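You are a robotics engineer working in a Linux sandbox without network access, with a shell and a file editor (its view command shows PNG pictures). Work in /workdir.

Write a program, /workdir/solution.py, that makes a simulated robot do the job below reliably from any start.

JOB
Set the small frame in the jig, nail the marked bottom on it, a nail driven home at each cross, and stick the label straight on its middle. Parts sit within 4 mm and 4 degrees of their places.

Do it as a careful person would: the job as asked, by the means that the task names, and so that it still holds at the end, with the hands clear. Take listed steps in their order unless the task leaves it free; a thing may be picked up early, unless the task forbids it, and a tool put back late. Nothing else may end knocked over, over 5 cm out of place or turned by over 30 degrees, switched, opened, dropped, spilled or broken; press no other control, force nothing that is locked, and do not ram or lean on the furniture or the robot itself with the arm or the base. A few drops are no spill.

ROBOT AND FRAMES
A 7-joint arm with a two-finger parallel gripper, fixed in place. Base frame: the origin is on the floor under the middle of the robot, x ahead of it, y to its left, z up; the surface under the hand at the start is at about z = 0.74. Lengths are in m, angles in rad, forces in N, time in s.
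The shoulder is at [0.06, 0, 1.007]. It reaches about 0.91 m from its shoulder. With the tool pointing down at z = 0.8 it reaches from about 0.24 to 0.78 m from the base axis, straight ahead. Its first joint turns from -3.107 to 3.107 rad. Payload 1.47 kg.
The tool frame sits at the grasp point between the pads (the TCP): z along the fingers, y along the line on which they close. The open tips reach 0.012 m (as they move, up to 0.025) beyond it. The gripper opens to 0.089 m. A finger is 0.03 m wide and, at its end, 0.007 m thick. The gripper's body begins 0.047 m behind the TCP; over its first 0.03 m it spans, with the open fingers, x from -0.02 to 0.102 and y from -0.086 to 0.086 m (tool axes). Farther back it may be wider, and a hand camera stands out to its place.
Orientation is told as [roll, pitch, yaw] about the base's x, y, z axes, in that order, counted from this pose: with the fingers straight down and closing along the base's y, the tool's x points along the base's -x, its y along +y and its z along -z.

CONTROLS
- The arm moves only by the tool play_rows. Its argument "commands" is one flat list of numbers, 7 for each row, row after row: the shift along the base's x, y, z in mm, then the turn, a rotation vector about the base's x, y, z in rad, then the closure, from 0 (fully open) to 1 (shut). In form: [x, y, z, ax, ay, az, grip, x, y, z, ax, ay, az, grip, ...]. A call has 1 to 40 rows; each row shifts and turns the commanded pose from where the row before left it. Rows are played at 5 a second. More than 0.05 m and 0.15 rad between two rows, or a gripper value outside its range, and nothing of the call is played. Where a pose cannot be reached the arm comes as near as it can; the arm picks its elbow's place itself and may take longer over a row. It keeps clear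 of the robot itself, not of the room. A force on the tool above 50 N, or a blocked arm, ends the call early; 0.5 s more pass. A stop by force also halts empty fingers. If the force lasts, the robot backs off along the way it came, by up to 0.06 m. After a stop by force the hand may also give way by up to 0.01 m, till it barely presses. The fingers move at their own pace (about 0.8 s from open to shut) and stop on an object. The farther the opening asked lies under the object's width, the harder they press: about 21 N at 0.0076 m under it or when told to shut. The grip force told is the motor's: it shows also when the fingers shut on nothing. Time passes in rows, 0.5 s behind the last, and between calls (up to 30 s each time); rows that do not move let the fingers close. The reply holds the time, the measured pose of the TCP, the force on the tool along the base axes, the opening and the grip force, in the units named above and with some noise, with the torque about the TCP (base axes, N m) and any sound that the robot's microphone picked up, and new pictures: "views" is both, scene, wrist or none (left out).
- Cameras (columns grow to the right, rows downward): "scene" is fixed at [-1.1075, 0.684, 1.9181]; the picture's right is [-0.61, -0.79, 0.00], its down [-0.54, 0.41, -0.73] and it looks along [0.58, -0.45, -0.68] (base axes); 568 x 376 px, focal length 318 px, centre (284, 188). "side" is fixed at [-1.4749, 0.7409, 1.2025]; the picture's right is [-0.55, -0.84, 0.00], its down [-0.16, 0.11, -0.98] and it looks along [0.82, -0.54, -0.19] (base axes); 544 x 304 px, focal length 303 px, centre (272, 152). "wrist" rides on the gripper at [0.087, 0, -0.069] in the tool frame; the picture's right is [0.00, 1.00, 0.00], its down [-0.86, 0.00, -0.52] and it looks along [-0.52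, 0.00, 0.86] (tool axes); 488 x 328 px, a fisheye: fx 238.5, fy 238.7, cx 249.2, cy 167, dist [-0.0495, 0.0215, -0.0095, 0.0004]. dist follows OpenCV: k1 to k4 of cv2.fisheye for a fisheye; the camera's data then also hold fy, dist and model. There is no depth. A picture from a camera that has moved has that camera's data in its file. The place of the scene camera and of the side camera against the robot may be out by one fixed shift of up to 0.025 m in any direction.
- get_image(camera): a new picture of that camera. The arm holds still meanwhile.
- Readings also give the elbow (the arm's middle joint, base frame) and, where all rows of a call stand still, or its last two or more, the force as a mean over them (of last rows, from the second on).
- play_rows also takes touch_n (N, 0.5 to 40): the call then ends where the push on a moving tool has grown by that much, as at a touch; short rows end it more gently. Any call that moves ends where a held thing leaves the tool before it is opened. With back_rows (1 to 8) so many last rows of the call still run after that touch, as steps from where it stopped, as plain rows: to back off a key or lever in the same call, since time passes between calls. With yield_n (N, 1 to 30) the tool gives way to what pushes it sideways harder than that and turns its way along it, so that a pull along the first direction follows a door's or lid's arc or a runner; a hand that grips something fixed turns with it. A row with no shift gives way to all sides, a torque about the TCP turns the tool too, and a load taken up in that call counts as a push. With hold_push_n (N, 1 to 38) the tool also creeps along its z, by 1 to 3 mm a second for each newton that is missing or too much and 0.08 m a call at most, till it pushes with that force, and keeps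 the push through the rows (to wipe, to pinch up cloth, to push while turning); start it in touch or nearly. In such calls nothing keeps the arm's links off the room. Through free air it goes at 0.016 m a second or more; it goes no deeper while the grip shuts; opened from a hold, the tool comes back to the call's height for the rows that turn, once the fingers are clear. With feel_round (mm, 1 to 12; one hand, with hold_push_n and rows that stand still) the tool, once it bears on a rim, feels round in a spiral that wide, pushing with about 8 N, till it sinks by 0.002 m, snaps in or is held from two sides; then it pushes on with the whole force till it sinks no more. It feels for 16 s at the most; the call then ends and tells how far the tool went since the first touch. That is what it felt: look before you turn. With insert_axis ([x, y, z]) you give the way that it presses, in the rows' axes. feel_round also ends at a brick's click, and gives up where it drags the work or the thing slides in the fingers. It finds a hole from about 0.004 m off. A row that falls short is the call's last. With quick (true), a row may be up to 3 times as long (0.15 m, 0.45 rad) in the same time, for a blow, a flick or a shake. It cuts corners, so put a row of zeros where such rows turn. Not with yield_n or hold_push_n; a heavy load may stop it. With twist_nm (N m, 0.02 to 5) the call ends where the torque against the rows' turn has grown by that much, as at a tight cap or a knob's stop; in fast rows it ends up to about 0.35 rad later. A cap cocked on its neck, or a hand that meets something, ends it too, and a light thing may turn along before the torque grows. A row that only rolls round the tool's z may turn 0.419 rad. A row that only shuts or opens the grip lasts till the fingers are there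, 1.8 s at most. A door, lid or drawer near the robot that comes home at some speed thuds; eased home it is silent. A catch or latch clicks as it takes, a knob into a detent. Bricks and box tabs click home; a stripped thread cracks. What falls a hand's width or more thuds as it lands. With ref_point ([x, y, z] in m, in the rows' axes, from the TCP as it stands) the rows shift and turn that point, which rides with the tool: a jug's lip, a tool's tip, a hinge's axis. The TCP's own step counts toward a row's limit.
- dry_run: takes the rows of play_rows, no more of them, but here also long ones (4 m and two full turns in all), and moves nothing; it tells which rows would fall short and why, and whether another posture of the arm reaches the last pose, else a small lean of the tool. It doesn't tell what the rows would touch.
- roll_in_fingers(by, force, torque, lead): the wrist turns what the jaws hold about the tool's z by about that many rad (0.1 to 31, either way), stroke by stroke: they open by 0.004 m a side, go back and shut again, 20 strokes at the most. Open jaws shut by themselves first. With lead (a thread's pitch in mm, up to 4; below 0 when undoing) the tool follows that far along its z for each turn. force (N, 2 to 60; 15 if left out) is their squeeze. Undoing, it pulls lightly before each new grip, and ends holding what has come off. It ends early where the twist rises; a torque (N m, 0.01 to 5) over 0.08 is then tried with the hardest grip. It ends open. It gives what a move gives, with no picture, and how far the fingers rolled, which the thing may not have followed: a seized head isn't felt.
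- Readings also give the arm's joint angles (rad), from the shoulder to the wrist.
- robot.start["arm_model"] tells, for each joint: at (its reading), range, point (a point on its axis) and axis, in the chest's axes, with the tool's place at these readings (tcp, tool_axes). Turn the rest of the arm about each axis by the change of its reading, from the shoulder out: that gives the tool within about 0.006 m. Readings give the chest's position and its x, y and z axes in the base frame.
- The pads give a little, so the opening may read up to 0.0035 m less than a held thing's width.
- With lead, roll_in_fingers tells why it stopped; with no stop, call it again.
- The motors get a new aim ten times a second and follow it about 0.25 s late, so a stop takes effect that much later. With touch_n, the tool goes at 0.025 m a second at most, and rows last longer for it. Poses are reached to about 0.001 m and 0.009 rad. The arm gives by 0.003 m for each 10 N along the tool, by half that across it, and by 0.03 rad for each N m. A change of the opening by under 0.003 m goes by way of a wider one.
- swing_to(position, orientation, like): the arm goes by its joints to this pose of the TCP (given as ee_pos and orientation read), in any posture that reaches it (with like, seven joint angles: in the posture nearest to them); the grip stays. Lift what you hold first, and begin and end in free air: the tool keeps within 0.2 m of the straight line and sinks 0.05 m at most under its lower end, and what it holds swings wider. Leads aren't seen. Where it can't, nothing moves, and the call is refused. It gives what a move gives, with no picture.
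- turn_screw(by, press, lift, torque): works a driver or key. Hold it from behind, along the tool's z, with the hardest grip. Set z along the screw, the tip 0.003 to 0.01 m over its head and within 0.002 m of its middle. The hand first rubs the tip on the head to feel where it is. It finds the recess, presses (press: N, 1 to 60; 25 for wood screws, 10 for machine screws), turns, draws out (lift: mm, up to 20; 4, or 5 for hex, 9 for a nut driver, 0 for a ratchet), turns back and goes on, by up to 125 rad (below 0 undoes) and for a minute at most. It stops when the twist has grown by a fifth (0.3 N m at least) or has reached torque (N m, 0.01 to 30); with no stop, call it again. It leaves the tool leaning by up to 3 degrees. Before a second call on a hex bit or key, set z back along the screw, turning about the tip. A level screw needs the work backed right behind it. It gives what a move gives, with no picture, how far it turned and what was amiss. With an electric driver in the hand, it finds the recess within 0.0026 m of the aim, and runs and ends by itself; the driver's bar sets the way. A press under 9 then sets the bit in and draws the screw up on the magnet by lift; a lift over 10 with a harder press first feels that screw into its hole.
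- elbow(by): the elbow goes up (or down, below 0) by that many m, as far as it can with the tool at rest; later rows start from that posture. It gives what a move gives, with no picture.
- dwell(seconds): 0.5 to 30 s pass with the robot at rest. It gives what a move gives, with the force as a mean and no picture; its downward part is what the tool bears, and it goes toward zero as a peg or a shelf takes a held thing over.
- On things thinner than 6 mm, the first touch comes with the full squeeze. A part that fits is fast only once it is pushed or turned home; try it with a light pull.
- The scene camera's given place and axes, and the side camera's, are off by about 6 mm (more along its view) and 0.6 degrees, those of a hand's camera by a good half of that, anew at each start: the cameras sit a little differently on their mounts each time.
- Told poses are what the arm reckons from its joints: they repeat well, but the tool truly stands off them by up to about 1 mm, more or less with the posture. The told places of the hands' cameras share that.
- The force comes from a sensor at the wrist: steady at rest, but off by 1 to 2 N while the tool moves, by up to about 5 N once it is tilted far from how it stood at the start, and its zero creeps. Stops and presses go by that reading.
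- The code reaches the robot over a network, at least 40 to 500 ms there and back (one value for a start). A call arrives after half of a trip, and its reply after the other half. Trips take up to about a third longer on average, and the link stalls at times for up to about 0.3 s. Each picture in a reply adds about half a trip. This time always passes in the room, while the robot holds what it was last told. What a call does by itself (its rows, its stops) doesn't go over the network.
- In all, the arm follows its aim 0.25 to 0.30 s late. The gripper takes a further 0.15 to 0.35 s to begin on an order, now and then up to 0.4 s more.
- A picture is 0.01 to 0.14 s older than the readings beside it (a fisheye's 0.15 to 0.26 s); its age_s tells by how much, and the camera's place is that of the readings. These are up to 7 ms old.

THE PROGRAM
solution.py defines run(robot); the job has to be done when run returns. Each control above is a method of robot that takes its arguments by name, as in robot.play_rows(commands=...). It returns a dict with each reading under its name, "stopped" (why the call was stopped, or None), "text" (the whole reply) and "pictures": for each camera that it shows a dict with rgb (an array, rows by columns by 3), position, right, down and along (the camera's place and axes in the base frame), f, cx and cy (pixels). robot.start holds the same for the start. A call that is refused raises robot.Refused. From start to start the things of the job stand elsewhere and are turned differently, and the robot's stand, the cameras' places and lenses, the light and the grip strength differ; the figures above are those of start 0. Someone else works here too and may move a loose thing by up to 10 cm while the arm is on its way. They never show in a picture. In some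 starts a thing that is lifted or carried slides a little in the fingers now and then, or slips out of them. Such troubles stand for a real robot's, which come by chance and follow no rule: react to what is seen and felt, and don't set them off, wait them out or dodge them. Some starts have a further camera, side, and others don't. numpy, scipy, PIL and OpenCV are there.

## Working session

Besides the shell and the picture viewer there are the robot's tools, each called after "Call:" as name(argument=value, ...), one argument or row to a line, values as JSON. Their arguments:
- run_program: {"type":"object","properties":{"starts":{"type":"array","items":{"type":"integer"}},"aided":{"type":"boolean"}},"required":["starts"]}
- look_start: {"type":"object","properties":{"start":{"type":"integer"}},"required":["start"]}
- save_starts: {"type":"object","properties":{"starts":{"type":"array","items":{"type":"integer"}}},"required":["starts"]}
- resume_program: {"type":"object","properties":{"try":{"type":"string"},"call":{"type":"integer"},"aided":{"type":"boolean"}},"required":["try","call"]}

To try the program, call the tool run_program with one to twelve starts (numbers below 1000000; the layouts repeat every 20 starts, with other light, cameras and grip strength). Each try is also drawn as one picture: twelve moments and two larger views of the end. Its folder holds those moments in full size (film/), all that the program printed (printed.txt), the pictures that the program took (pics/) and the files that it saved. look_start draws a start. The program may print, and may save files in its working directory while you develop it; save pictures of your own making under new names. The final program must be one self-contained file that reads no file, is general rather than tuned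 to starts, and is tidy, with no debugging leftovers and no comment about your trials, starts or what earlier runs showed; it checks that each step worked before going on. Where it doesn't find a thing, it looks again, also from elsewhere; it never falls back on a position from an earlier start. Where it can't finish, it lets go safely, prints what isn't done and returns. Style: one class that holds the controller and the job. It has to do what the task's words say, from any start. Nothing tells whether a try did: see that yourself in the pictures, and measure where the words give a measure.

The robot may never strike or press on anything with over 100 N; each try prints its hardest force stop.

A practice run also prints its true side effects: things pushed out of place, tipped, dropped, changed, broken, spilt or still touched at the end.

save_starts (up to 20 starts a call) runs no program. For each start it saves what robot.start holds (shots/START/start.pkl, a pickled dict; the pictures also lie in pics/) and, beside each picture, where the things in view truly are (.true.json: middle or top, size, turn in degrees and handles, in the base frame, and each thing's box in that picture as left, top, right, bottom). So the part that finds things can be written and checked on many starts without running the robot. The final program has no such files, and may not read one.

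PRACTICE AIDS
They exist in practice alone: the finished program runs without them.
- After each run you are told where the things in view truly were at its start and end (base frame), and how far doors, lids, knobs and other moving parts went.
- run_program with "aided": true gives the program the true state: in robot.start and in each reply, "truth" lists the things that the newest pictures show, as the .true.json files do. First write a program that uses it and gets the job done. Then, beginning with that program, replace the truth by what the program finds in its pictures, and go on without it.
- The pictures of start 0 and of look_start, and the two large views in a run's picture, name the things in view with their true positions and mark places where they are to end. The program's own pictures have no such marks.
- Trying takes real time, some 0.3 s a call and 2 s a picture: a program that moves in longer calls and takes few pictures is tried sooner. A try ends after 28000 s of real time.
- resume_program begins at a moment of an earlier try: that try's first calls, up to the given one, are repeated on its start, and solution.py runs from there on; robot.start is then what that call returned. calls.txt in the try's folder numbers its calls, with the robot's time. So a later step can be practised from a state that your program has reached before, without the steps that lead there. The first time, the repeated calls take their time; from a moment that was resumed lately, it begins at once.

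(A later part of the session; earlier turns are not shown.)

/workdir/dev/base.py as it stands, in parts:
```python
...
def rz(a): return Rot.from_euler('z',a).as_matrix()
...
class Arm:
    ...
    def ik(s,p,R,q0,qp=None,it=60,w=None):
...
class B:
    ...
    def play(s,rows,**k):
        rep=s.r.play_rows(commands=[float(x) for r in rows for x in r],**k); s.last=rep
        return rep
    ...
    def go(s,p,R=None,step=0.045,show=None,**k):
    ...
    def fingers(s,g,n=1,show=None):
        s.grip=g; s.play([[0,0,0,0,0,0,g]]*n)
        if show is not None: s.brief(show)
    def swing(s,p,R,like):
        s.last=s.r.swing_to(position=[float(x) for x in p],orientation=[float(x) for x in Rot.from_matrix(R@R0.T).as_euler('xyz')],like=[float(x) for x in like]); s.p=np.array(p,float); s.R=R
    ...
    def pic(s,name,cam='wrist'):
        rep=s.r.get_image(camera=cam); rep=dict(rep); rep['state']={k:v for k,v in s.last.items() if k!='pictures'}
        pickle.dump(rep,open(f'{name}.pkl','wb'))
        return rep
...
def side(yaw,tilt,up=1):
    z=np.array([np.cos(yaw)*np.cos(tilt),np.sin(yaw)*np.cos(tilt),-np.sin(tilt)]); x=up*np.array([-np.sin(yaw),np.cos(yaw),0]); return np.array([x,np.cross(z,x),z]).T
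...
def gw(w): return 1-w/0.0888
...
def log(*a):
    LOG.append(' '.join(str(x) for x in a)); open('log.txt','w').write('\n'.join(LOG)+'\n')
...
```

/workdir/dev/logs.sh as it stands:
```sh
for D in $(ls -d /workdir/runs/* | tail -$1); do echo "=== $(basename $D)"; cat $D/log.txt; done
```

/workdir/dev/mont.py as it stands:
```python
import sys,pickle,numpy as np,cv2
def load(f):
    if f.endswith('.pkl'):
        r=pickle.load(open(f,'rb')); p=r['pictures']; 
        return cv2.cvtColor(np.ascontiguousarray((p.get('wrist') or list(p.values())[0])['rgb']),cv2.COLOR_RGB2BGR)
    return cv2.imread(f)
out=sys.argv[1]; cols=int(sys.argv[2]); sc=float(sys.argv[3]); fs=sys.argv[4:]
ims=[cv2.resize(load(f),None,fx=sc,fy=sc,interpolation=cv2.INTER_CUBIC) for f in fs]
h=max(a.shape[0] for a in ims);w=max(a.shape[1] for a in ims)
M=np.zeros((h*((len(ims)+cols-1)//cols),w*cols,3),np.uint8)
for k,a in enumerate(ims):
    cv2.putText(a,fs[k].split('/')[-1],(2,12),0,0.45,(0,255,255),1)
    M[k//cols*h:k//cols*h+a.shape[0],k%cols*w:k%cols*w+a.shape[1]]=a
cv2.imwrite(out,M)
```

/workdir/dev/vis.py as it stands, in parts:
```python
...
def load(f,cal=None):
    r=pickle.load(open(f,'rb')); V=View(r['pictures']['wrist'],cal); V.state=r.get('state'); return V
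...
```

```bash
cd /workdir; bash dev/logs.sh 1; D=$(ls -d runs/* | tail -1); ls $D/pics | grep png | tr '\n' ' '; python dev/mont.py /tmp/a.png 3 1 $(ls $D/pics/*wrist.png | tail -8)
```

```text
=== 044_start20
1 [0.12 0.4  0.2  2.05 1.95 0.76 2.22] 0.0
1 [ 0.43  0.28 -0.23  2.4  -3.05  1.    2.05] 0.403
1 [ 0.22  0.29  0.01  2.37 -3.05  0.95  2.03] 0.4002
1 [-0.04  0.42  0.39  2.04  1.92  0.7   2.19] 0.0
1 [ 1.5   1.8  -1.6   2.21  2.99  1.83 -3.05] 0.0025
-1 [-0.7   1.26  1.27  1.65  3.05 -0.24  3.05] 0.1203
-1 [-0.71  1.23  1.13  1.76 -2.31 -0.22  2.51] 0.0
-1 [-0.19  0.79  0.37  1.88 -1.33 -0.79  2.  ] 0.0
-1 [ 0.27  0.39  0.03  2.06  1.97  0.81 -0.9 ] 0.0
-1 [ 0.17  0.4   0.15  2.05  1.95  0.77 -0.91] 0.0
sw T(345.9,69.6,904.1) F(-0.4,0.1,0.2) w88.4 g0.1  L(319.9,149.4,816) yaw-27.0 tilt0 z[0.815, 0.816] [0.07, 0.06, 0.0] [-0.7   1.25  1.22  1.68 -2.79 -0.22 -0.14]
front T(342.2,79.3,823.6) F(-0.6,0.2,0.1) w20.1 g0.1  L(319.9,149.4,816) yaw-27.0 tilt0 z[0.815, 0.816] [0.07, 0.06, 0.0] 
in T(333.3,107.6,823.8) F(-0.8,0.1,0.5) w20.1 g0.1  L(319.9,149.4,816) yaw-27.0 tilt0 z[0.815, 0.816] [0.07, 0.06, 0.0] 
shut T(333.4,107.9,827.3) F(-0.7,0.4,2.9) w0.3 g24.1  L(319.9,149.4,819) yaw-27.0 tilt0 z[0.815, 0.822] [0.07, 0.06, 0.0] 
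pull T(335.9,97.1,827.8) F(-2.8,11.3,-3.5) w0.3 g23.6  L(322.8,139.5,819) yaw-28.0 tilt0 z[0.815, 0.823] [0.07, 0.06, 0.0] 
pull T(340.6,81.2,828.5) F(-2.9,8.6,-8.2) w0.3 g23.6  L(327.7,123.2,819) yaw-28.0 tilt0 z[0.815, 0.823] [0.07, 0.06, 0.0] 
pull T(344.8,65.8,829.8) F(-2.4,4.7,-12.7) w0.7 g24.6  L(331.9,107.7,820) yaw-28.0 tilt0 z[0.815, 0.825] [0.07, 0.06, 0.0] 
pull T(349.8,51.8,835.3) F(-2.4,5.5,-13.4) w1.3 g24.4  L(336.9,94.2,824) yaw-28.0 tilt2 z[0.818, 0.83] [0.07, 0.06, 0.0] 
up T(351.0,50.4,888.2) F(-1.6,3.1,-15.6) w2.3 g25.0  L(339.7,88.6,866) yaw-29.0 tilt34 z[0.848, 0.884] [0.07, 0.06, 0.0] 
063_wrist.png 067_scene.png 067_wrist.png 068_scene.png 068_wrist.png 070_wrist.png 071_wrist.png 072_wrist.png 074_wrist.png 075_wrist.png 076_scene.png 076_wrist.png 
```

View /tmp/a.png

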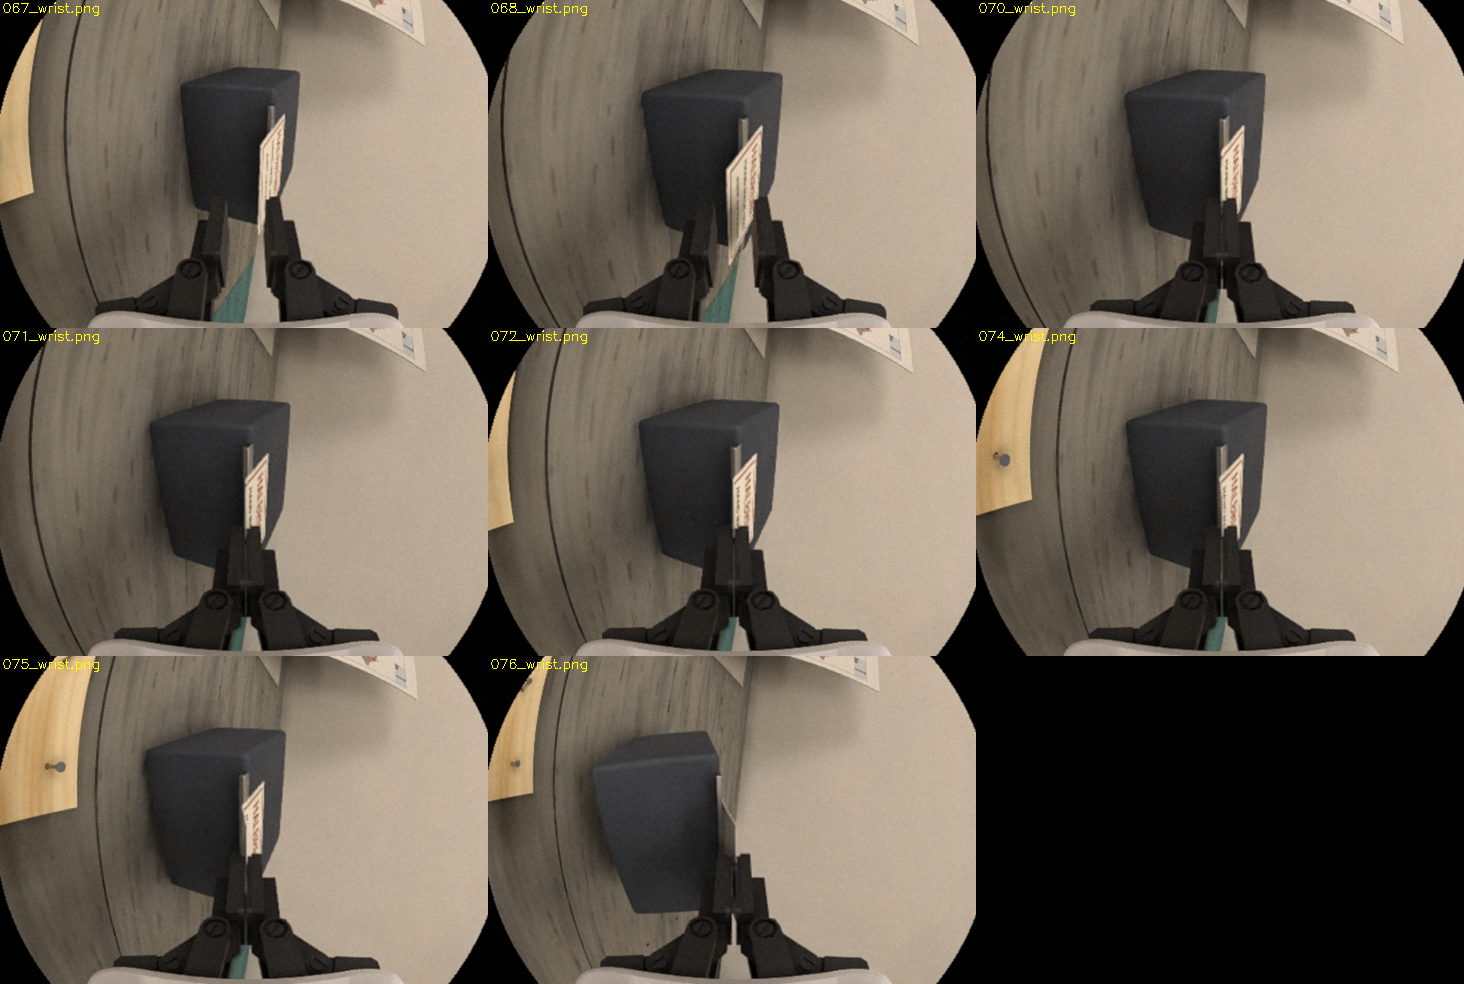

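```bash
cd /workdir; cat dev/base.py; echo ------; sed -n '/^def run/,$p' solution.py; ls runs | tail -5
```

```text
import numpy as np, cv2, pickle
from scipy.spatial.transform import Rotation as Rot
np.set_printoptions(precision=4,suppress=True,linewidth=160)
R0=np.diag([-1.,1,-1])
def rz(a): return Rot.from_euler('z',a).as_matrix()
def ry(a): return Rot.from_euler('y',a).as_matrix()
def rx(a): return Rot.from_euler('x',a).as_matrix()
class Arm:
    def __init__(s,start):
        m=start['arm_model']; s.at=np.array(m['at']); s.rng=np.array(m['range'])
        s.pt=np.array(m['point'])+[0,0,1.007]; s.ax=np.array(m['axis']); s.ax/=np.linalg.norm(s.ax,axis=1)[:,None]
        s.tcp=np.array(m['tcp'])+[0,0,1.007]; s.Rt=np.array(m['tool_axes']).T
    def fk(s,q):
        R=np.eye(3); t=np.zeros(3); pts=[];axs=[]
        for i in range(7):
            pts.append(R@s.pt[i]+t); axs.append(R@s.ax[i])
            Ri=Rot.from_rotvec(s.ax[i]*(q[i]-s.at[i])).as_matrix()
            t=t+R@(s.pt[i]-Ri@s.pt[i]); R=R@Ri
        return R@s.tcp+t,R@s.Rt,np.array(pts),np.array(axs)
    def ik(s,p,R,q0,qp=None,it=60,w=None):
        q=np.array(q0,float)
        for k in range(it):
            pp,RR,pts,axs=s.fk(q)
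            e=np.r_[p-pp,0.3*Rot.from_matrix(R@RR.T).as_rotvec()]
            J=np.vstack([np.cross(axs,pp-pts).T,0.3*axs.T])
            Ji=J.T@np.linalg.inv(J@J.T+1e-4*np.eye(6))
            dq=Ji@e
            if qp is not None and k<it-10: dq+=0.3*(np.eye(7)-Ji@J)@((qp-q)*(1 if w is None else w))
            n=np.abs(dq).max(); dq*=min(1,0.3/max(n,1e-9))
            q=np.clip(q+dq,s.rng[:,0],s.rng[:,1])
        return q,np.linalg.norm(e)
class B:
    def __init__(s,robot,start0=None):
        s.r=robot; s.last=robot.start; s.grip=0.0
        if 'ee_pos' not in s.last: s.last=robot.dwell(seconds=0.5)
        s.sync(); s.n=0
        if 'arm_model' in robot.start: s.arm=Arm(robot.start)
    def sync(s): s.p=np.array(s.last['ee_pos']); s.R=s.Rm(s.last)
    def Rm(s,rep): return Rot.from_euler('xyz',rep['orientation']).as_matrix()@R0
    def rows(s,p,R,step=0.045,ang=0.14,grip=None,p0=None,Rs=None):
        p0=s.p if p0 is None else p0; Rs=s.R if Rs is None else Rs
        d=np.array(p)-p0; rv=Rot.from_matrix(R@Rs.T).as_rotvec()
        n=max(1,int(np.ceil(max(np.linalg.norm(d)/step,np.linalg.norm(rv)/ang))))
        return [[*(d/n*1000),*(rv/n),s.grip if grip is None else grip]]*n
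    def play(s,rows,**k):
        rep=s.r.play_rows(commands=[float(x) for r in rows for x in r],**k); s.last=rep
        return rep
    def brief(s,tag=''):
        r=s.last; d=np.array(r['ee_pos'])-O; Fo=np.array(r.get('mean force',r['force'])); M=np.array(r['moment'])
        extra={k:v for k,v in r.items() if k not in('time_s','ee_pos','orientation','force','moment','gripper_width','finger_force','joint angles','stopped','text','truth','pictures','elbow','chest position','chest axes','mean force','arm_model','stops so far') and not k.startswith(('joints allow','stopped in'))}
        print(f"{tag} t{r['time_s']} J({(d@u-JU)*1e3:.1f},{(d@v-JV)*1e3:.1f},{d[2]*1e3:.1f}) F({Fo@u:.1f},{Fo@v:.1f},{Fo[2]:.1f}) M({M@u:.2f},{M@v:.2f},{M[2]:.2f}) w{r['gripper_width']*1e3:.1f} g{r['finger_force']}",(r['stopped'] or '')[:70],extra or '')
    def go(s,p,R=None,step=0.045,show=None,**k):
        R=s.R if R is None else R
        rows=s.rows(p,R,step)
        while len(rows)>40:
            s.play(rows[:40]); rows=rows[40:]
        rep=s.play(rows,**k)
        s.p=np.array(p,float); s.R=R
        if rep['stopped'] or np.linalg.norm(s.p-rep['ee_pos'])>0.01: s.sync(); s.brief(f'STOP {show}')
        elif show is not None: s.brief(show)
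        return rep
    def fine(s,p,R=None,n=2):
        for _ in range(n):
            s.sync(); R=s.R if R is None else R
            if np.linalg.norm(s.p-p)<0.0003: break
            s.play(s.rows(p,R)+[[0,0,0,0,0,0,s.grip]])
        s.p=np.array(p,float); s.R=R
    def fingers(s,g,n=1,show=None):
        s.grip=g; s.play([[0,0,0,0,0,0,g]]*n)
        if show is not None: s.brief(show)
    def swing(s,p,R,like):
        s.last=s.r.swing_to(position=[float(x) for x in p],orientation=[float(x) for x in Rot.from_matrix(R@R0.T).as_euler('xyz')],like=[float(x) for x in like]); s.p=np.array(p,float); s.R=R
    def natural(s,p,R):
        az=np.arctan2(p[1],p[0]-0.06); x=R[:,0]
        q7=(az-np.arctan2(x[1],x[0])+np.pi)%(2*np.pi)-np.pi
        q0=np.array([az,0.2,0,1.7,0,1.2,q7]); q,e=s.arm.ik(np.array(p),R,q0,q0,w=np.array([1,0,1,0,0,0,0]))
        return q
    def pic(s,name,cam='wrist'):
        rep=s.r.get_image(camera=cam); rep=dict(rep); rep['state']={k:v for k,v in s.last.items() if k!='pictures'}
        pickle.dump(rep,open(f'{name}.pkl','wb'))
        return rep
    def truth(s,name=None):
        for t in s.last.get('truth',[]):
            if name is None or name in t['name']:
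                d=np.array(t['centre'])-O
                print(f"      {t['name']} J({(d@u-JU)*1e3:.1f},{(d@v-JV)*1e3:.1f},{d[2]*1e3:.0f}) yaw {t['yaw']} tilt {t['tilt']} z {t['foot_top_z']} size {t['size']}",{k:x for k,x in t.items() if k not in('name','centre','yaw','tilt','foot_top_z','size')} or '')
def side(yaw,tilt,up=1):
    z=np.array([np.cos(yaw)*np.cos(tilt),np.sin(yaw)*np.cos(tilt),-np.sin(tilt)]); x=up*np.array([-np.sin(yaw),np.cos(yaw),0]); return np.array([x,np.cross(z,x),z]).T
def down(yaw):
    "yaw: direction of the tool's x (camera side)"
    return rz(yaw+np.pi)@R0
Z=np.array([0,0,1.])
a=np.radians(-45); u=rz(a)[:,0]; v=rz(a)[:,1]; O=np.array([0.154,0.748,0])
def W(uu,vv,z): return O+uu*u+vv*v+Z*z
JU,JV=0.2995,-0.0603
def Jg(uu,vv,z): return W(JU+uu,JV+vv,z)
def gw(w): return 1-w/0.0888
def rot(ax,ang): return Rot.from_rotvec(np.array(ax)*ang).as_matrix()
def nail(b):
    for t in b.last.get('truth',[]):
        d=np.array(t['centre'])-O
        if 'nail' in t['name'] and abs(t['centre'][2]-0.774)>0.002: print(f"        nail J({(d@u-JU)*1e3:.1f},{(d@v-JV)*1e3:.1f},{d[2]*1e3:.0f}) tilt {t['tilt']} z {t['foot_top_z']}")

def things(b,names,near=None):
    for t in b.last.get('truth',[]):
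        d=np.array(t['centre'])-O
        if any(n in t['name'] for n in names) and (near is None or np.linalg.norm((np.array(t['centre'])-near)[:2])<0.035): print(f"        {t['name']} J({(d@u-JU)*1e3:.1f},{(d@v-JV)*1e3:.1f},{d[2]*1e3:.0f}) yaw {t['yaw']} tilt {t['tilt']} z {t['foot_top_z']}")
def nz(b,C):
    for t in b.last.get('truth',[]):
        if 'nail' in t['name'] and np.linalg.norm((np.array(t['centre'])-C)[:2])<0.035: return t['foot_top_z'][0]
    return 1
LOG=[]
def log(*a):
    LOG.append(' '.join(str(x) for x in a)); open('log.txt','w').write('\n'.join(LOG)+'\n')
def near(b,C,name='nail'):
    for t in b.last.get('truth',[]):
        if name in t['name'] and np.linalg.norm((np.array(t['centre'])-C)[:2])<0.02: return t
def ns(b,C):
    t=near(b,C)
    if t is None: return 'none'
    d=np.array(t['centre'])-C
    return f"n({d@u*1e3:.1f},{d@v*1e3:.1f}) tilt{t['tilt']} z{t['foot_top_z']}"
def st(b,C):
    r=b.last; d=np.array(r['ee_pos'])-C; F=np.array(r.get('mean force',r['force']))
    return f"T({d@u*1e3:.1f},{d@v*1e3:.1f},{d[2]*1e3:.1f}) F({F@u:.1f},{F@v:.1f},{F[2]:.1f}) w{r['gripper_width']*1e3:.1f} g{r['finger_force']} {(r['stopped'] or '')[:60]} {r.get('heard','')}"
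------
def run(robot):
    b=B(robot,None); b.brief=lambda *a:None
    b.arm=Arm(pickle.load(open('/workdir/shots/0/start.pkl','rb'))) if not hasattr(b,'arm') else b.arm
    Lc=np.array([0.655,0.373,0.816]); la=np.radians(-27); lv=rz(la)[:,1]
    T=0.35; R=side(la+np.pi/2,T)
    grip=Lc-lv*(0.030-0.008)
    tcp=grip-R[:,2]*0.0232
    p=tcp-lv*0.04+Z*0.08
    best=None
    for up in (1,-1):
        R=side(la+np.pi/2,T,up)
        for q0 in ([0.2,0.7,0.2,1.85,2.1,0.74,2.05],[0.2,0.7,0.2,1.85,-2.1,0.74,2.05],[0.8,0.7,0,1.85,-2.1,0.9,1],[0.2,0.7,0,1.85,2.1,0.9,-1],[0.2,0.7,0,1.85,2.1,0.9,-2]):
            q,e=b.arm.ik(p,R,q0); log(up,q.round(2),round(e,4))
    R=side(la+np.pi/2,T); q,e=b.arm.ik(p,R,[0.2,0.7,0.2,1.85,-2.1,0.74,2.05])
    b.go(b.p+Z*0.03); b.swing(p,R,q); lab(b,'sw')
    b.grip=gw(0.02); b.go(tcp-lv*0.03,R,step=0.02,views='both'); lab(b,'front')
    b.go(tcp,R,step=0.005,views='both'); lab(b,'in')
    b.fingers(1,3); b.pic('p0'); lab(b,'shut')
    for k in range(4):
        b.go(b.p-lv*0.015+Z*0.005,step=0.005,views='wrist'); lab(b,'pull')
    b.go(b.p+Z*0.05,step=0.02,views='both'); lab(b,'up')
042_start500
042_start520
043_start0
043_start260
044_start20
```

```bash
cd /workdir; cat dev/seat.py; cat shots/0/pics/*scene*.true.json 2>/dev/null | head -150; ls shots/0 shots/0/pics
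```

```text
def seat(b):
    F=W(-0.0062,-0.1642,0); fa=np.radians(-62); fv=rz(fa)[:,1]
    R=down(fa); p=F-0.054*fv
    b.swing(p+Z*0.95,R,b.natural(p+Z*0.95,R))
    b.grip=0.6
    for k in range(3):
        b.go(p+Z*0.83,R); t=[t for t in b.pic('f0')['truth'] if 'frame' in t['name']][0]
        F=np.array(t['centre'])*[1,1,0]; fa=np.radians(t['yaw']); fv=rz(fa)[:,1]; R=down(fa); p=F-0.054*fv
        if np.linalg.norm((p-b.p)[:2])<0.002: break
    b.go(p+Z*0.83,R)
    b.go(p+Z*0.791,R,step=0.02)
    b.fingers(1.0,1,'shut'); assert b.last['gripper_width']>0.008
    b.go(p+Z*0.87,R,step=0.02)
    R=down(a); b.go(Jg(0,-0.061,0.87),R); b.go(Jg(0,-0.061,0.86),R); b.fingers(1,3,'over'); b.truth('frame')
    b.go(Jg(0,-0.061,0.826),R,step=0.005,touch_n=4,show='down'); b.truth('frame')
    p0=b.p.copy()
    for d in (u,-u):
        b.go(p0+d*0.006,R,step=0.0005,touch_n=2,show='side'); b.fingers(1,3,'rest'); b.truth('frame'); b.go(p0,R)
    b.go(p0+v*0.015,R,step=0.001,touch_n=4,show='far'); b.fingers(1,3,'rest'); b.truth('frame')
    b.go(b.p-v*0.001,R)
    b.go(b.p-Z*0.03,R,step=0.002,touch_n=5,show='down'); b.fingers(1,3,'rest'); b.truth('frame')
    b.fingers(0.7,1,'open'); b.go(b.p+Z*0.12); b.truth('frame')
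    def RB(t): return side(a+np.pi/2,t)
    R=RB(0.3); p=W(0,-0.11,0.90)
    q,e=b.arm.ik(p,R,[1.7,0.9,0,1.6,-2,1.07,1.0])
    b.swing(p,R,q); b.grip=gw(0.017)
    edge=W(0,-0.0603,0.788)
    def tcp(R,lift=0): return edge+Z*lift+v*0.010-R[:,2]*0.015
    b.go(tcp(R)-0.035*v,R,show='before')
    b.go(tcp(R),R,step=0.005,touch_n=3,show='in'); b.truth('bottom')
    R=RB(0.13); b.go(tcp(R,0.019),R,step=0.003,show='lift'); b.truth('bottom')
    b.fingers(1,3,'shut'); b.truth('bottom')
    b.go(b.p+Z*0.05,R,step=0.01); b.fingers(1,3,'up'); b.truth('bottom')
    b.go(Jg(0,-0.09,b.p[2]),R,step=0.03); b.fingers(1,3,'over'); b.truth('bottom')
    b.go(Jg(0,-0.09,0.825),R,step=0.01); b.fingers(1,3,'over')
    b.go(Jg(0,-0.09,0.80),R,step=0.002,touch_n=1.5,show='down'); b.fingers(1,3,'rest'); b.truth('bottom')
    b.fingers(gw(0.017),1,'open'); b.truth('bottom')
    R=RB(0.15); b.go(Jg(0,-0.09,0.803),R,step=0.003,show='low'); b.truth('bottom')
    b.go(Jg(0,-0.125,0.803),R,step=0.01,show='out'); b.truth('bottom')
    b.fingers(1,1); b.go(Jg(0,-0.075,0.803),R,step=0.003,touch_n=6,show='push'); b.fingers(1,3,'rest'); b.truth('bottom'); b.truth('frame')
    b.go(b.p-v*0.02); b.go(b.p+Z*0.1)
    p=Jg(0,0,0.95); R=down(a+np.pi/2); b.swing(p,R,b.natural(p,R)); b.fingers(0,1)
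{"time_s": 0.0, "things": [{"name": "small frame", "centre": [0.034, 0.636, 0.763], "size": [0.211, 0.122, 0.046], "yaw": -62.0, "tilt": 0, "foot_top_z": [0.74, 0.786], "box": [105, 208, 162, 256]}, {"name": "marked bottom", "centre": [0.154, 0.748, 0.788], "size": [0.21, 0.121, 0.006], "yaw": -45.0, "tilt": 0, "foot_top_z": [0.785, 0.791], "box": [72, 205, 123, 243]}, {"name": "paper label", "centre": [0.655, 0.373, 0.816], "size": [0.07, 0.06, 0.0], "yaw": -27.0, "tilt": 0, "foot_top_z": [0.815, 0.816], "box": [134, 136, 146, 143]}, {"name": "peen hammer", "centre": [0.436, 0.17, 0.788], "size": [0.219, 0.023, 0.095], "yaw": -45.0, "tilt": 0, "foot_top_z": [0.74, 0.836], "box": [180, 137, 197, 166]}, {"name": "label feeder", "centre": [0.679, 0.42, 0.777], "size": [0.12, 0.118, 0.075], "yaw": -27.0, "tilt": 0, "foot_top_z": [0.74, 0.815], "box": [119, 134, 144, 157]}]}shots/0:
pics
start.pkl

shots/0/pics:
000_scene.json
000_scene.png
000_scene.true.json
000_side.json
000_side.png
000_side.true.json
000_wrist.json
000_wrist.png
000_wrist.true.json
```

```bash
cd /workdir; ls runs/044_start20 runs/044_start20/*/; cat runs/044_start20/log.txt; cat runs/044_start20/printed.txt | tail -20; sed -n '/^def lab/,/^def run/p' solution.py; cat dev/mont.py dev/crop.py
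```

```text
runs/044_start20:
calls.txt
film
film.png
log.txt
p0.pkl
pics
printed.txt
solution.py

runs/044_start20/film/:
00_79s.png
01_84s.png
02_84s.png
03_86s.png
04_86s.png
05_88s.png
06_88s.png
07_93s.png
08_93s.png
09_97s.png
10_97s.png
11_97s.png

runs/044_start20/pics/:
063_wrist.json
063_wrist.png
067_scene.json
067_scene.png
067_wrist.json
067_wrist.png
068_scene.json
068_scene.png
068_wrist.json
068_wrist.png
070_wrist.json
070_wrist.png
071_wrist.json
071_wrist.png
072_wrist.json
072_wrist.png
074_wrist.json
074_wrist.png
075_wrist.json
075_wrist.png
076_scene.json
076_scene.png
076_wrist.json
076_wrist.png
1 [0.12 0.4  0.2  2.05 1.95 0.76 2.22] 0.0
1 [ 0.43  0.28 -0.23  2.4  -3.05  1.    2.05] 0.403
1 [ 0.22  0.29  0.01  2.37 -3.05  0.95  2.03] 0.4002
1 [-0.04  0.42  0.39  2.04  1.92  0.7   2.19] 0.0
1 [ 1.5   1.8  -1.6   2.21  2.99  1.83 -3.05] 0.0025
-1 [-0.7   1.26  1.27  1.65  3.05 -0.24  3.05] 0.1203
-1 [-0.71  1.23  1.13  1.76 -2.31 -0.22  2.51] 0.0
-1 [-0.19  0.79  0.37  1.88 -1.33 -0.79  2.  ] 0.0
-1 [ 0.27  0.39  0.03  2.06  1.97  0.81 -0.9 ] 0.0
-1 [ 0.17  0.4   0.15  2.05  1.95  0.77 -0.91] 0.0
sw T(345.9,69.6,904.1) F(-0.4,0.1,0.2) w88.4 g0.1  L(319.9,149.4,816) yaw-27.0 tilt0 z[0.815, 0.816] [0.07, 0.06, 0.0] [-0.7   1.25  1.22  1.68 -2.79 -0.22 -0.14]
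front T(342.2,79.3,823.6) F(-0.6,0.2,0.1) w20.1 g0.1  L(319.9,149.4,816) yaw-27.0 tilt0 z[0.815, 0.816] [0.07, 0.06, 0.0] 
in T(333.3,107.6,823.8) F(-0.8,0.1,0.5) w20.1 g0.1  L(319.9,149.4,816) yaw-27.0 tilt0 z[0.815, 0.816] [0.07, 0.06, 0.0] 
shut T(333.4,107.9,827.3) F(-0.7,0.4,2.9) w0.3 g24.1  L(319.9,149.4,819) yaw-27.0 tilt0 z[0.815, 0.822] [0.07, 0.06, 0.0] 
pull T(335.9,97.1,827.8) F(-2.8,11.3,-3.5) w0.3 g23.6  L(322.8,139.5,819) yaw-28.0 tilt0 z[0.815, 0.823] [0.07, 0.06, 0.0] 
pull T(340.6,81.2,828.5) F(-2.9,8.6,-8.2) w0.3 g23.6  L(327.7,123.2,819) yaw-28.0 tilt0 z[0.815, 0.823] [0.07, 0.06, 0.0] 
pull T(344.8,65.8,829.8) F(-2.4,4.7,-12.7) w0.7 g24.6  L(331.9,107.7,820) yaw-28.0 tilt0 z[0.815, 0.825] [0.07, 0.06, 0.0] 
pull T(349.8,51.8,835.3) F(-2.4,5.5,-13.4) w1.3 g24.4  L(336.9,94.2,824) yaw-28.0 tilt2 z[0.818, 0.83] [0.07, 0.06, 0.0] 
up T(351.0,50.4,888.2) F(-1.6,3.1,-15.6) w2.3 g25.0  L(339.7,88.6,866) yaw-29.0 tilt34 z[0.848, 0.884] [0.07, 0.06, 0.0] 
def lab(b,tag):
    t=[t for t in b.last.get('truth',[]) if 'paper label' in t['name']]
    r=b.last; F=np.array(r.get('mean force',r['force'])); d=np.array(r['ee_pos'])-Jg(0,0,0); s=''
    if t:
        t=t[0]; e=np.array(t['centre'])-Jg(0,0,0); s=f"L({e@u*1e3:.1f},{e@v*1e3:.1f},{e[2]*1e3:.0f}) yaw{t['yaw']} tilt{t['tilt']} z{t['foot_top_z']} {t['size']}"
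    log(tag,f"T({d@u*1e3:.1f},{d@v*1e3:.1f},{d[2]*1e3:.1f}) F({F@u:.1f},{F@v:.1f},{F[2]:.1f}) w{r['gripper_width']*1e3:.1f} g{r['finger_force']}",(r['stopped'] or '')[:60],s,np.round(r['joint angles'],2) if tag=='sw' else '')
def run(robot):
import sys,pickle,numpy as np,cv2
def load(f):
    if f.endswith('.pkl'):
        r=pickle.load(open(f,'rb')); p=r['pictures']; 
        return cv2.cvtColor(np.ascontiguousarray((p.get('wrist') or list(p.values())[0])['rgb']),cv2.COLOR_RGB2BGR)
    return cv2.imread(f)
out=sys.argv[1]; cols=int(sys.argv[2]); sc=float(sys.argv[3]); fs=sys.argv[4:]
ims=[cv2.resize(load(f),None,fx=sc,fy=sc,interpolation=cv2.INTER_CUBIC) for f in fs]
h=max(a.shape[0] for a in ims);w=max(a.shape[1] for a in ims)
M=np.zeros((h*((len(ims)+cols-1)//cols),w*cols,3),np.uint8)
for k,a in enumerate(ims):
    cv2.putText(a,fs[k].split('/')[-1],(2,12),0,0.45,(0,255,255),1)
    M[k//cols*h:k//cols*h+a.shape[0],k%cols*w:k%cols*w+a.shape[1]]=a
cv2.imwrite(out,M)
import sys,pickle,numpy as np,cv2
x0,y0,x1,y1,sc,cols=map(int,sys.argv[1:7]); fs=sys.argv[7:]
ims=[]
for f in fs:
    a=pickle.load(open(f,'rb'))['pictures']['wrist']['rgb'][y0:y1,x0:x1,::-1] if f.endswith('pkl') else cv2.imread(f)[y0:y1,x0:x1]
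    a=cv2.resize(((a/255.)**0.75*255).astype(np.uint8),None,fx=sc,fy=sc,interpolation=cv2.INTER_CUBIC); cv2.putText(a,f.split('/')[-1],(2,12),0,0.45,(0,255,255),1); ims.append(a)
h,w=ims[0].shape[:2]; M=np.zeros((h*((len(ims)+cols-1)//cols),w*cols,3),np.uint8)
for k,a in enumerate(ims): M[k//cols*h:k//cols*h+h,k%cols*w:k%cols*w+w]=a
cv2.imwrite('/tmp/a.png',M)
```

```bash
cd /workdir; python3 dev/mont.py /tmp/a.png 2 1.5 runs/044_start20/pics/067_wrist.png runs/044_start20/pics/068_wrist.png runs/044_start20/pics/070_wrist.png runs/044_start20/pics/075_wrist.png
```

```text
(no output)
```

View /tmp/a.png

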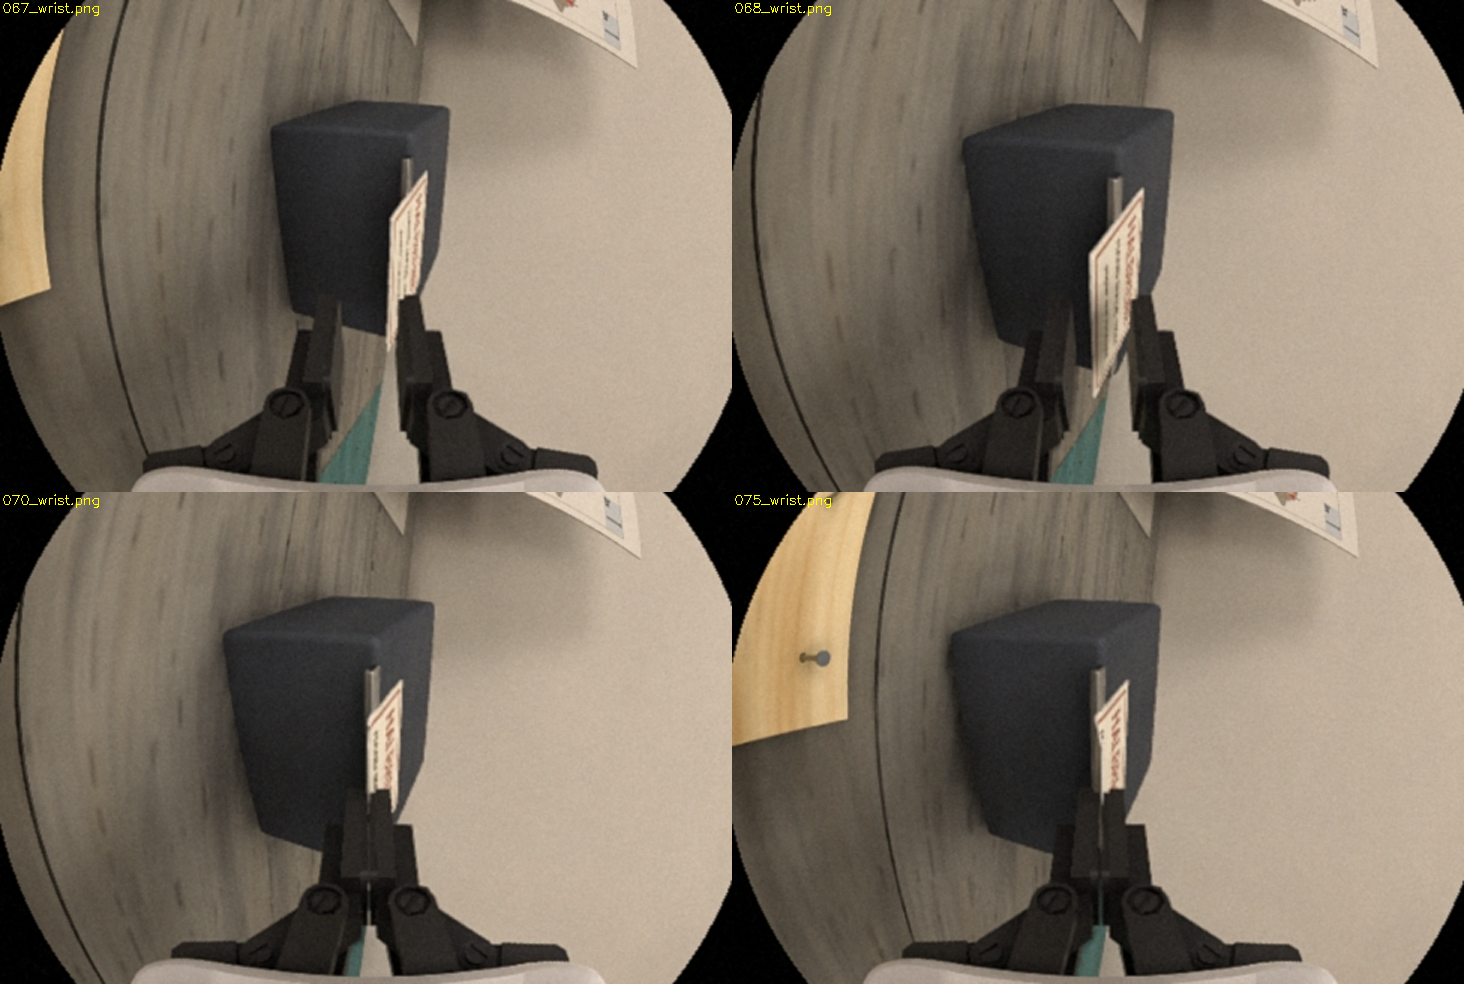

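```bash
cd /workdir; tail -18 runs/044_start20/calls.txt | cut -c1-150; cat > dev/lab.py <<'EOF'
def lab(b,tag):
    t=[t for t in b.last.get('truth',[]) if 'paper label' in t['name']]
    r=b.last; F=np.array(r.get('mean force',r['force'])); d=np.array(r['ee_pos'])-Lc; s=''
    if t:
        t=t[0]; e=np.array(t['centre'])-Lc; s=f"L({e@lu*1e3:.1f},{e@lv*1e3:.1f},{e[2]*1e3:.0f}) yaw{t['yaw']} tilt{t['tilt']} z{t['foot_top_z']} {t['size']}"
    for t in b.last.get('truth',[]):
        if 'feeder' in t['name']: e=np.array(t['centre'])-Lc; s+=f" Fd({e@lu*1e3:.0f},{e@lv*1e3:.0f}) t{t['tilt']}"
    log(tag,f"T({d@lu*1e3:.1f},{d@lv*1e3:.1f},{d[2]*1e3:.1f}) F({F@lu:.1f},{F@lv:.1f},{F[2]:.1f}) w{r['gripper_width']*1e3:.1f} g{r['finger_force']}",(r['stopped'] or '')[:60],r.get('heard',''),s)
Lc=np.array([0.655,0.373,0.816]); la=np.radians(-27); lv=rz(la)[:,1]; lu=rz(la)[:,0]
EOF
cat dev/base.py dev/lab.py > solution.py; cat >> solution.py <<'EOF'
def run(robot):
    b=B(robot,None); b.brief=lambda *a:None
    b.arm=Arm(pickle.load(open('/workdir/shots/0/start.pkl','rb')))
    T=0.35; R=side(la+np.pi/2,T)
    H=Lc-lv*0.010
    def pose(T,d): 
        R=side(la+np.pi/2,T); return H-R[:,2]*(0.0232+d),R
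    tcp,R=pose(T,0.012)
    p=tcp-lv*0.04+Z*0.08
    q,e=b.arm.ik(p,R,[0.12,0.4,0.2,2.05,1.95,0.76,2.22])
    b.go(b.p+Z*0.03); b.swing(p,R,q); lab(b,'sw')
    b.grip=gw(0.02); b.go(tcp-lv*0.03,R,step=0.02); lab(b,'front')
    b.go(tcp,R,step=0.005,views='wrist'); lab(b,'in')
    b.fingers(1,4); b.pic('p0'); lab(b,'shut')
    for T in (0.5,0.65,0.8,0.95,1.1):
        b.go(*pose(T,0.012),step=0.005); b.play([[0,0,0,0,0,0,1]]*3,views='wrist'); lab(b,f'T{T}')
    for d in np.arange(0.014,0.06,0.003):
        b.go(*pose(T,d),step=0.005); b.play([[0,0,0,0,0,0,1]]*3,views='wrist'); lab(b,f'd{d:.3f}')
        if np.linalg.norm(b.last['force'])>9: break
EOF
```

```text
42 70.2 s play_rows
43 71.4 s play_rows
44 72.2 s play_rows
45 73.4 s play_rows
46 76.9 s swing_to
47 78.7 s play_rows
48 78.8 s get_image
49 79.9 s play_rows
50 84.0 s swing_to
51 85.6 s play_rows
52 87.7 s play_rows
53 89.7 s play_rows
54 89.8 s get_image
55 91.2 s play_rows
56 92.7 s play_rows
57 94.1 s play_rows
58 95.5 s play_rows
59 96.8 s play_rows
```

Call:
resume_program(
  try="024_start20",
  call=48,
  aided=true,
)

```text
start 20: the program ran to its end; ended at 104 s after 20 calls; force stops 0; side effects: nj label is still touched; picture: runs/045_start20/film.png
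truly, at the start (base frame, m): small frame middle [0.034, 0.636, 0.763], turned -62.0 degrees; marked bottom middle [0.154, 0.748, 0.788], turned -45.0 degrees; paper label middle [0.655, 0.373, 0.816], turned -27.0 degrees; peen hammer middle [0.436, 0.17, 0.788], turned -45.0 degrees
truly, at the end (base frame, m): small frame middle [0.324, 0.494, 0.775], turned -45.0 degrees; marked bottom middle [0.323, 0.493, 0.801], turned -47.0 degrees; wire nail middle [0.523, 0.287, 0.774], turned -45.0 degrees; paper label middle [0.656, 0.377, 0.825], turned -28.0 degrees; label feeder middle [0.679, 0.42, 0.778], turned -28.0 degrees; peen hammer middle [0.436, 0.17, 0.788], turned -45.0 degrees
```

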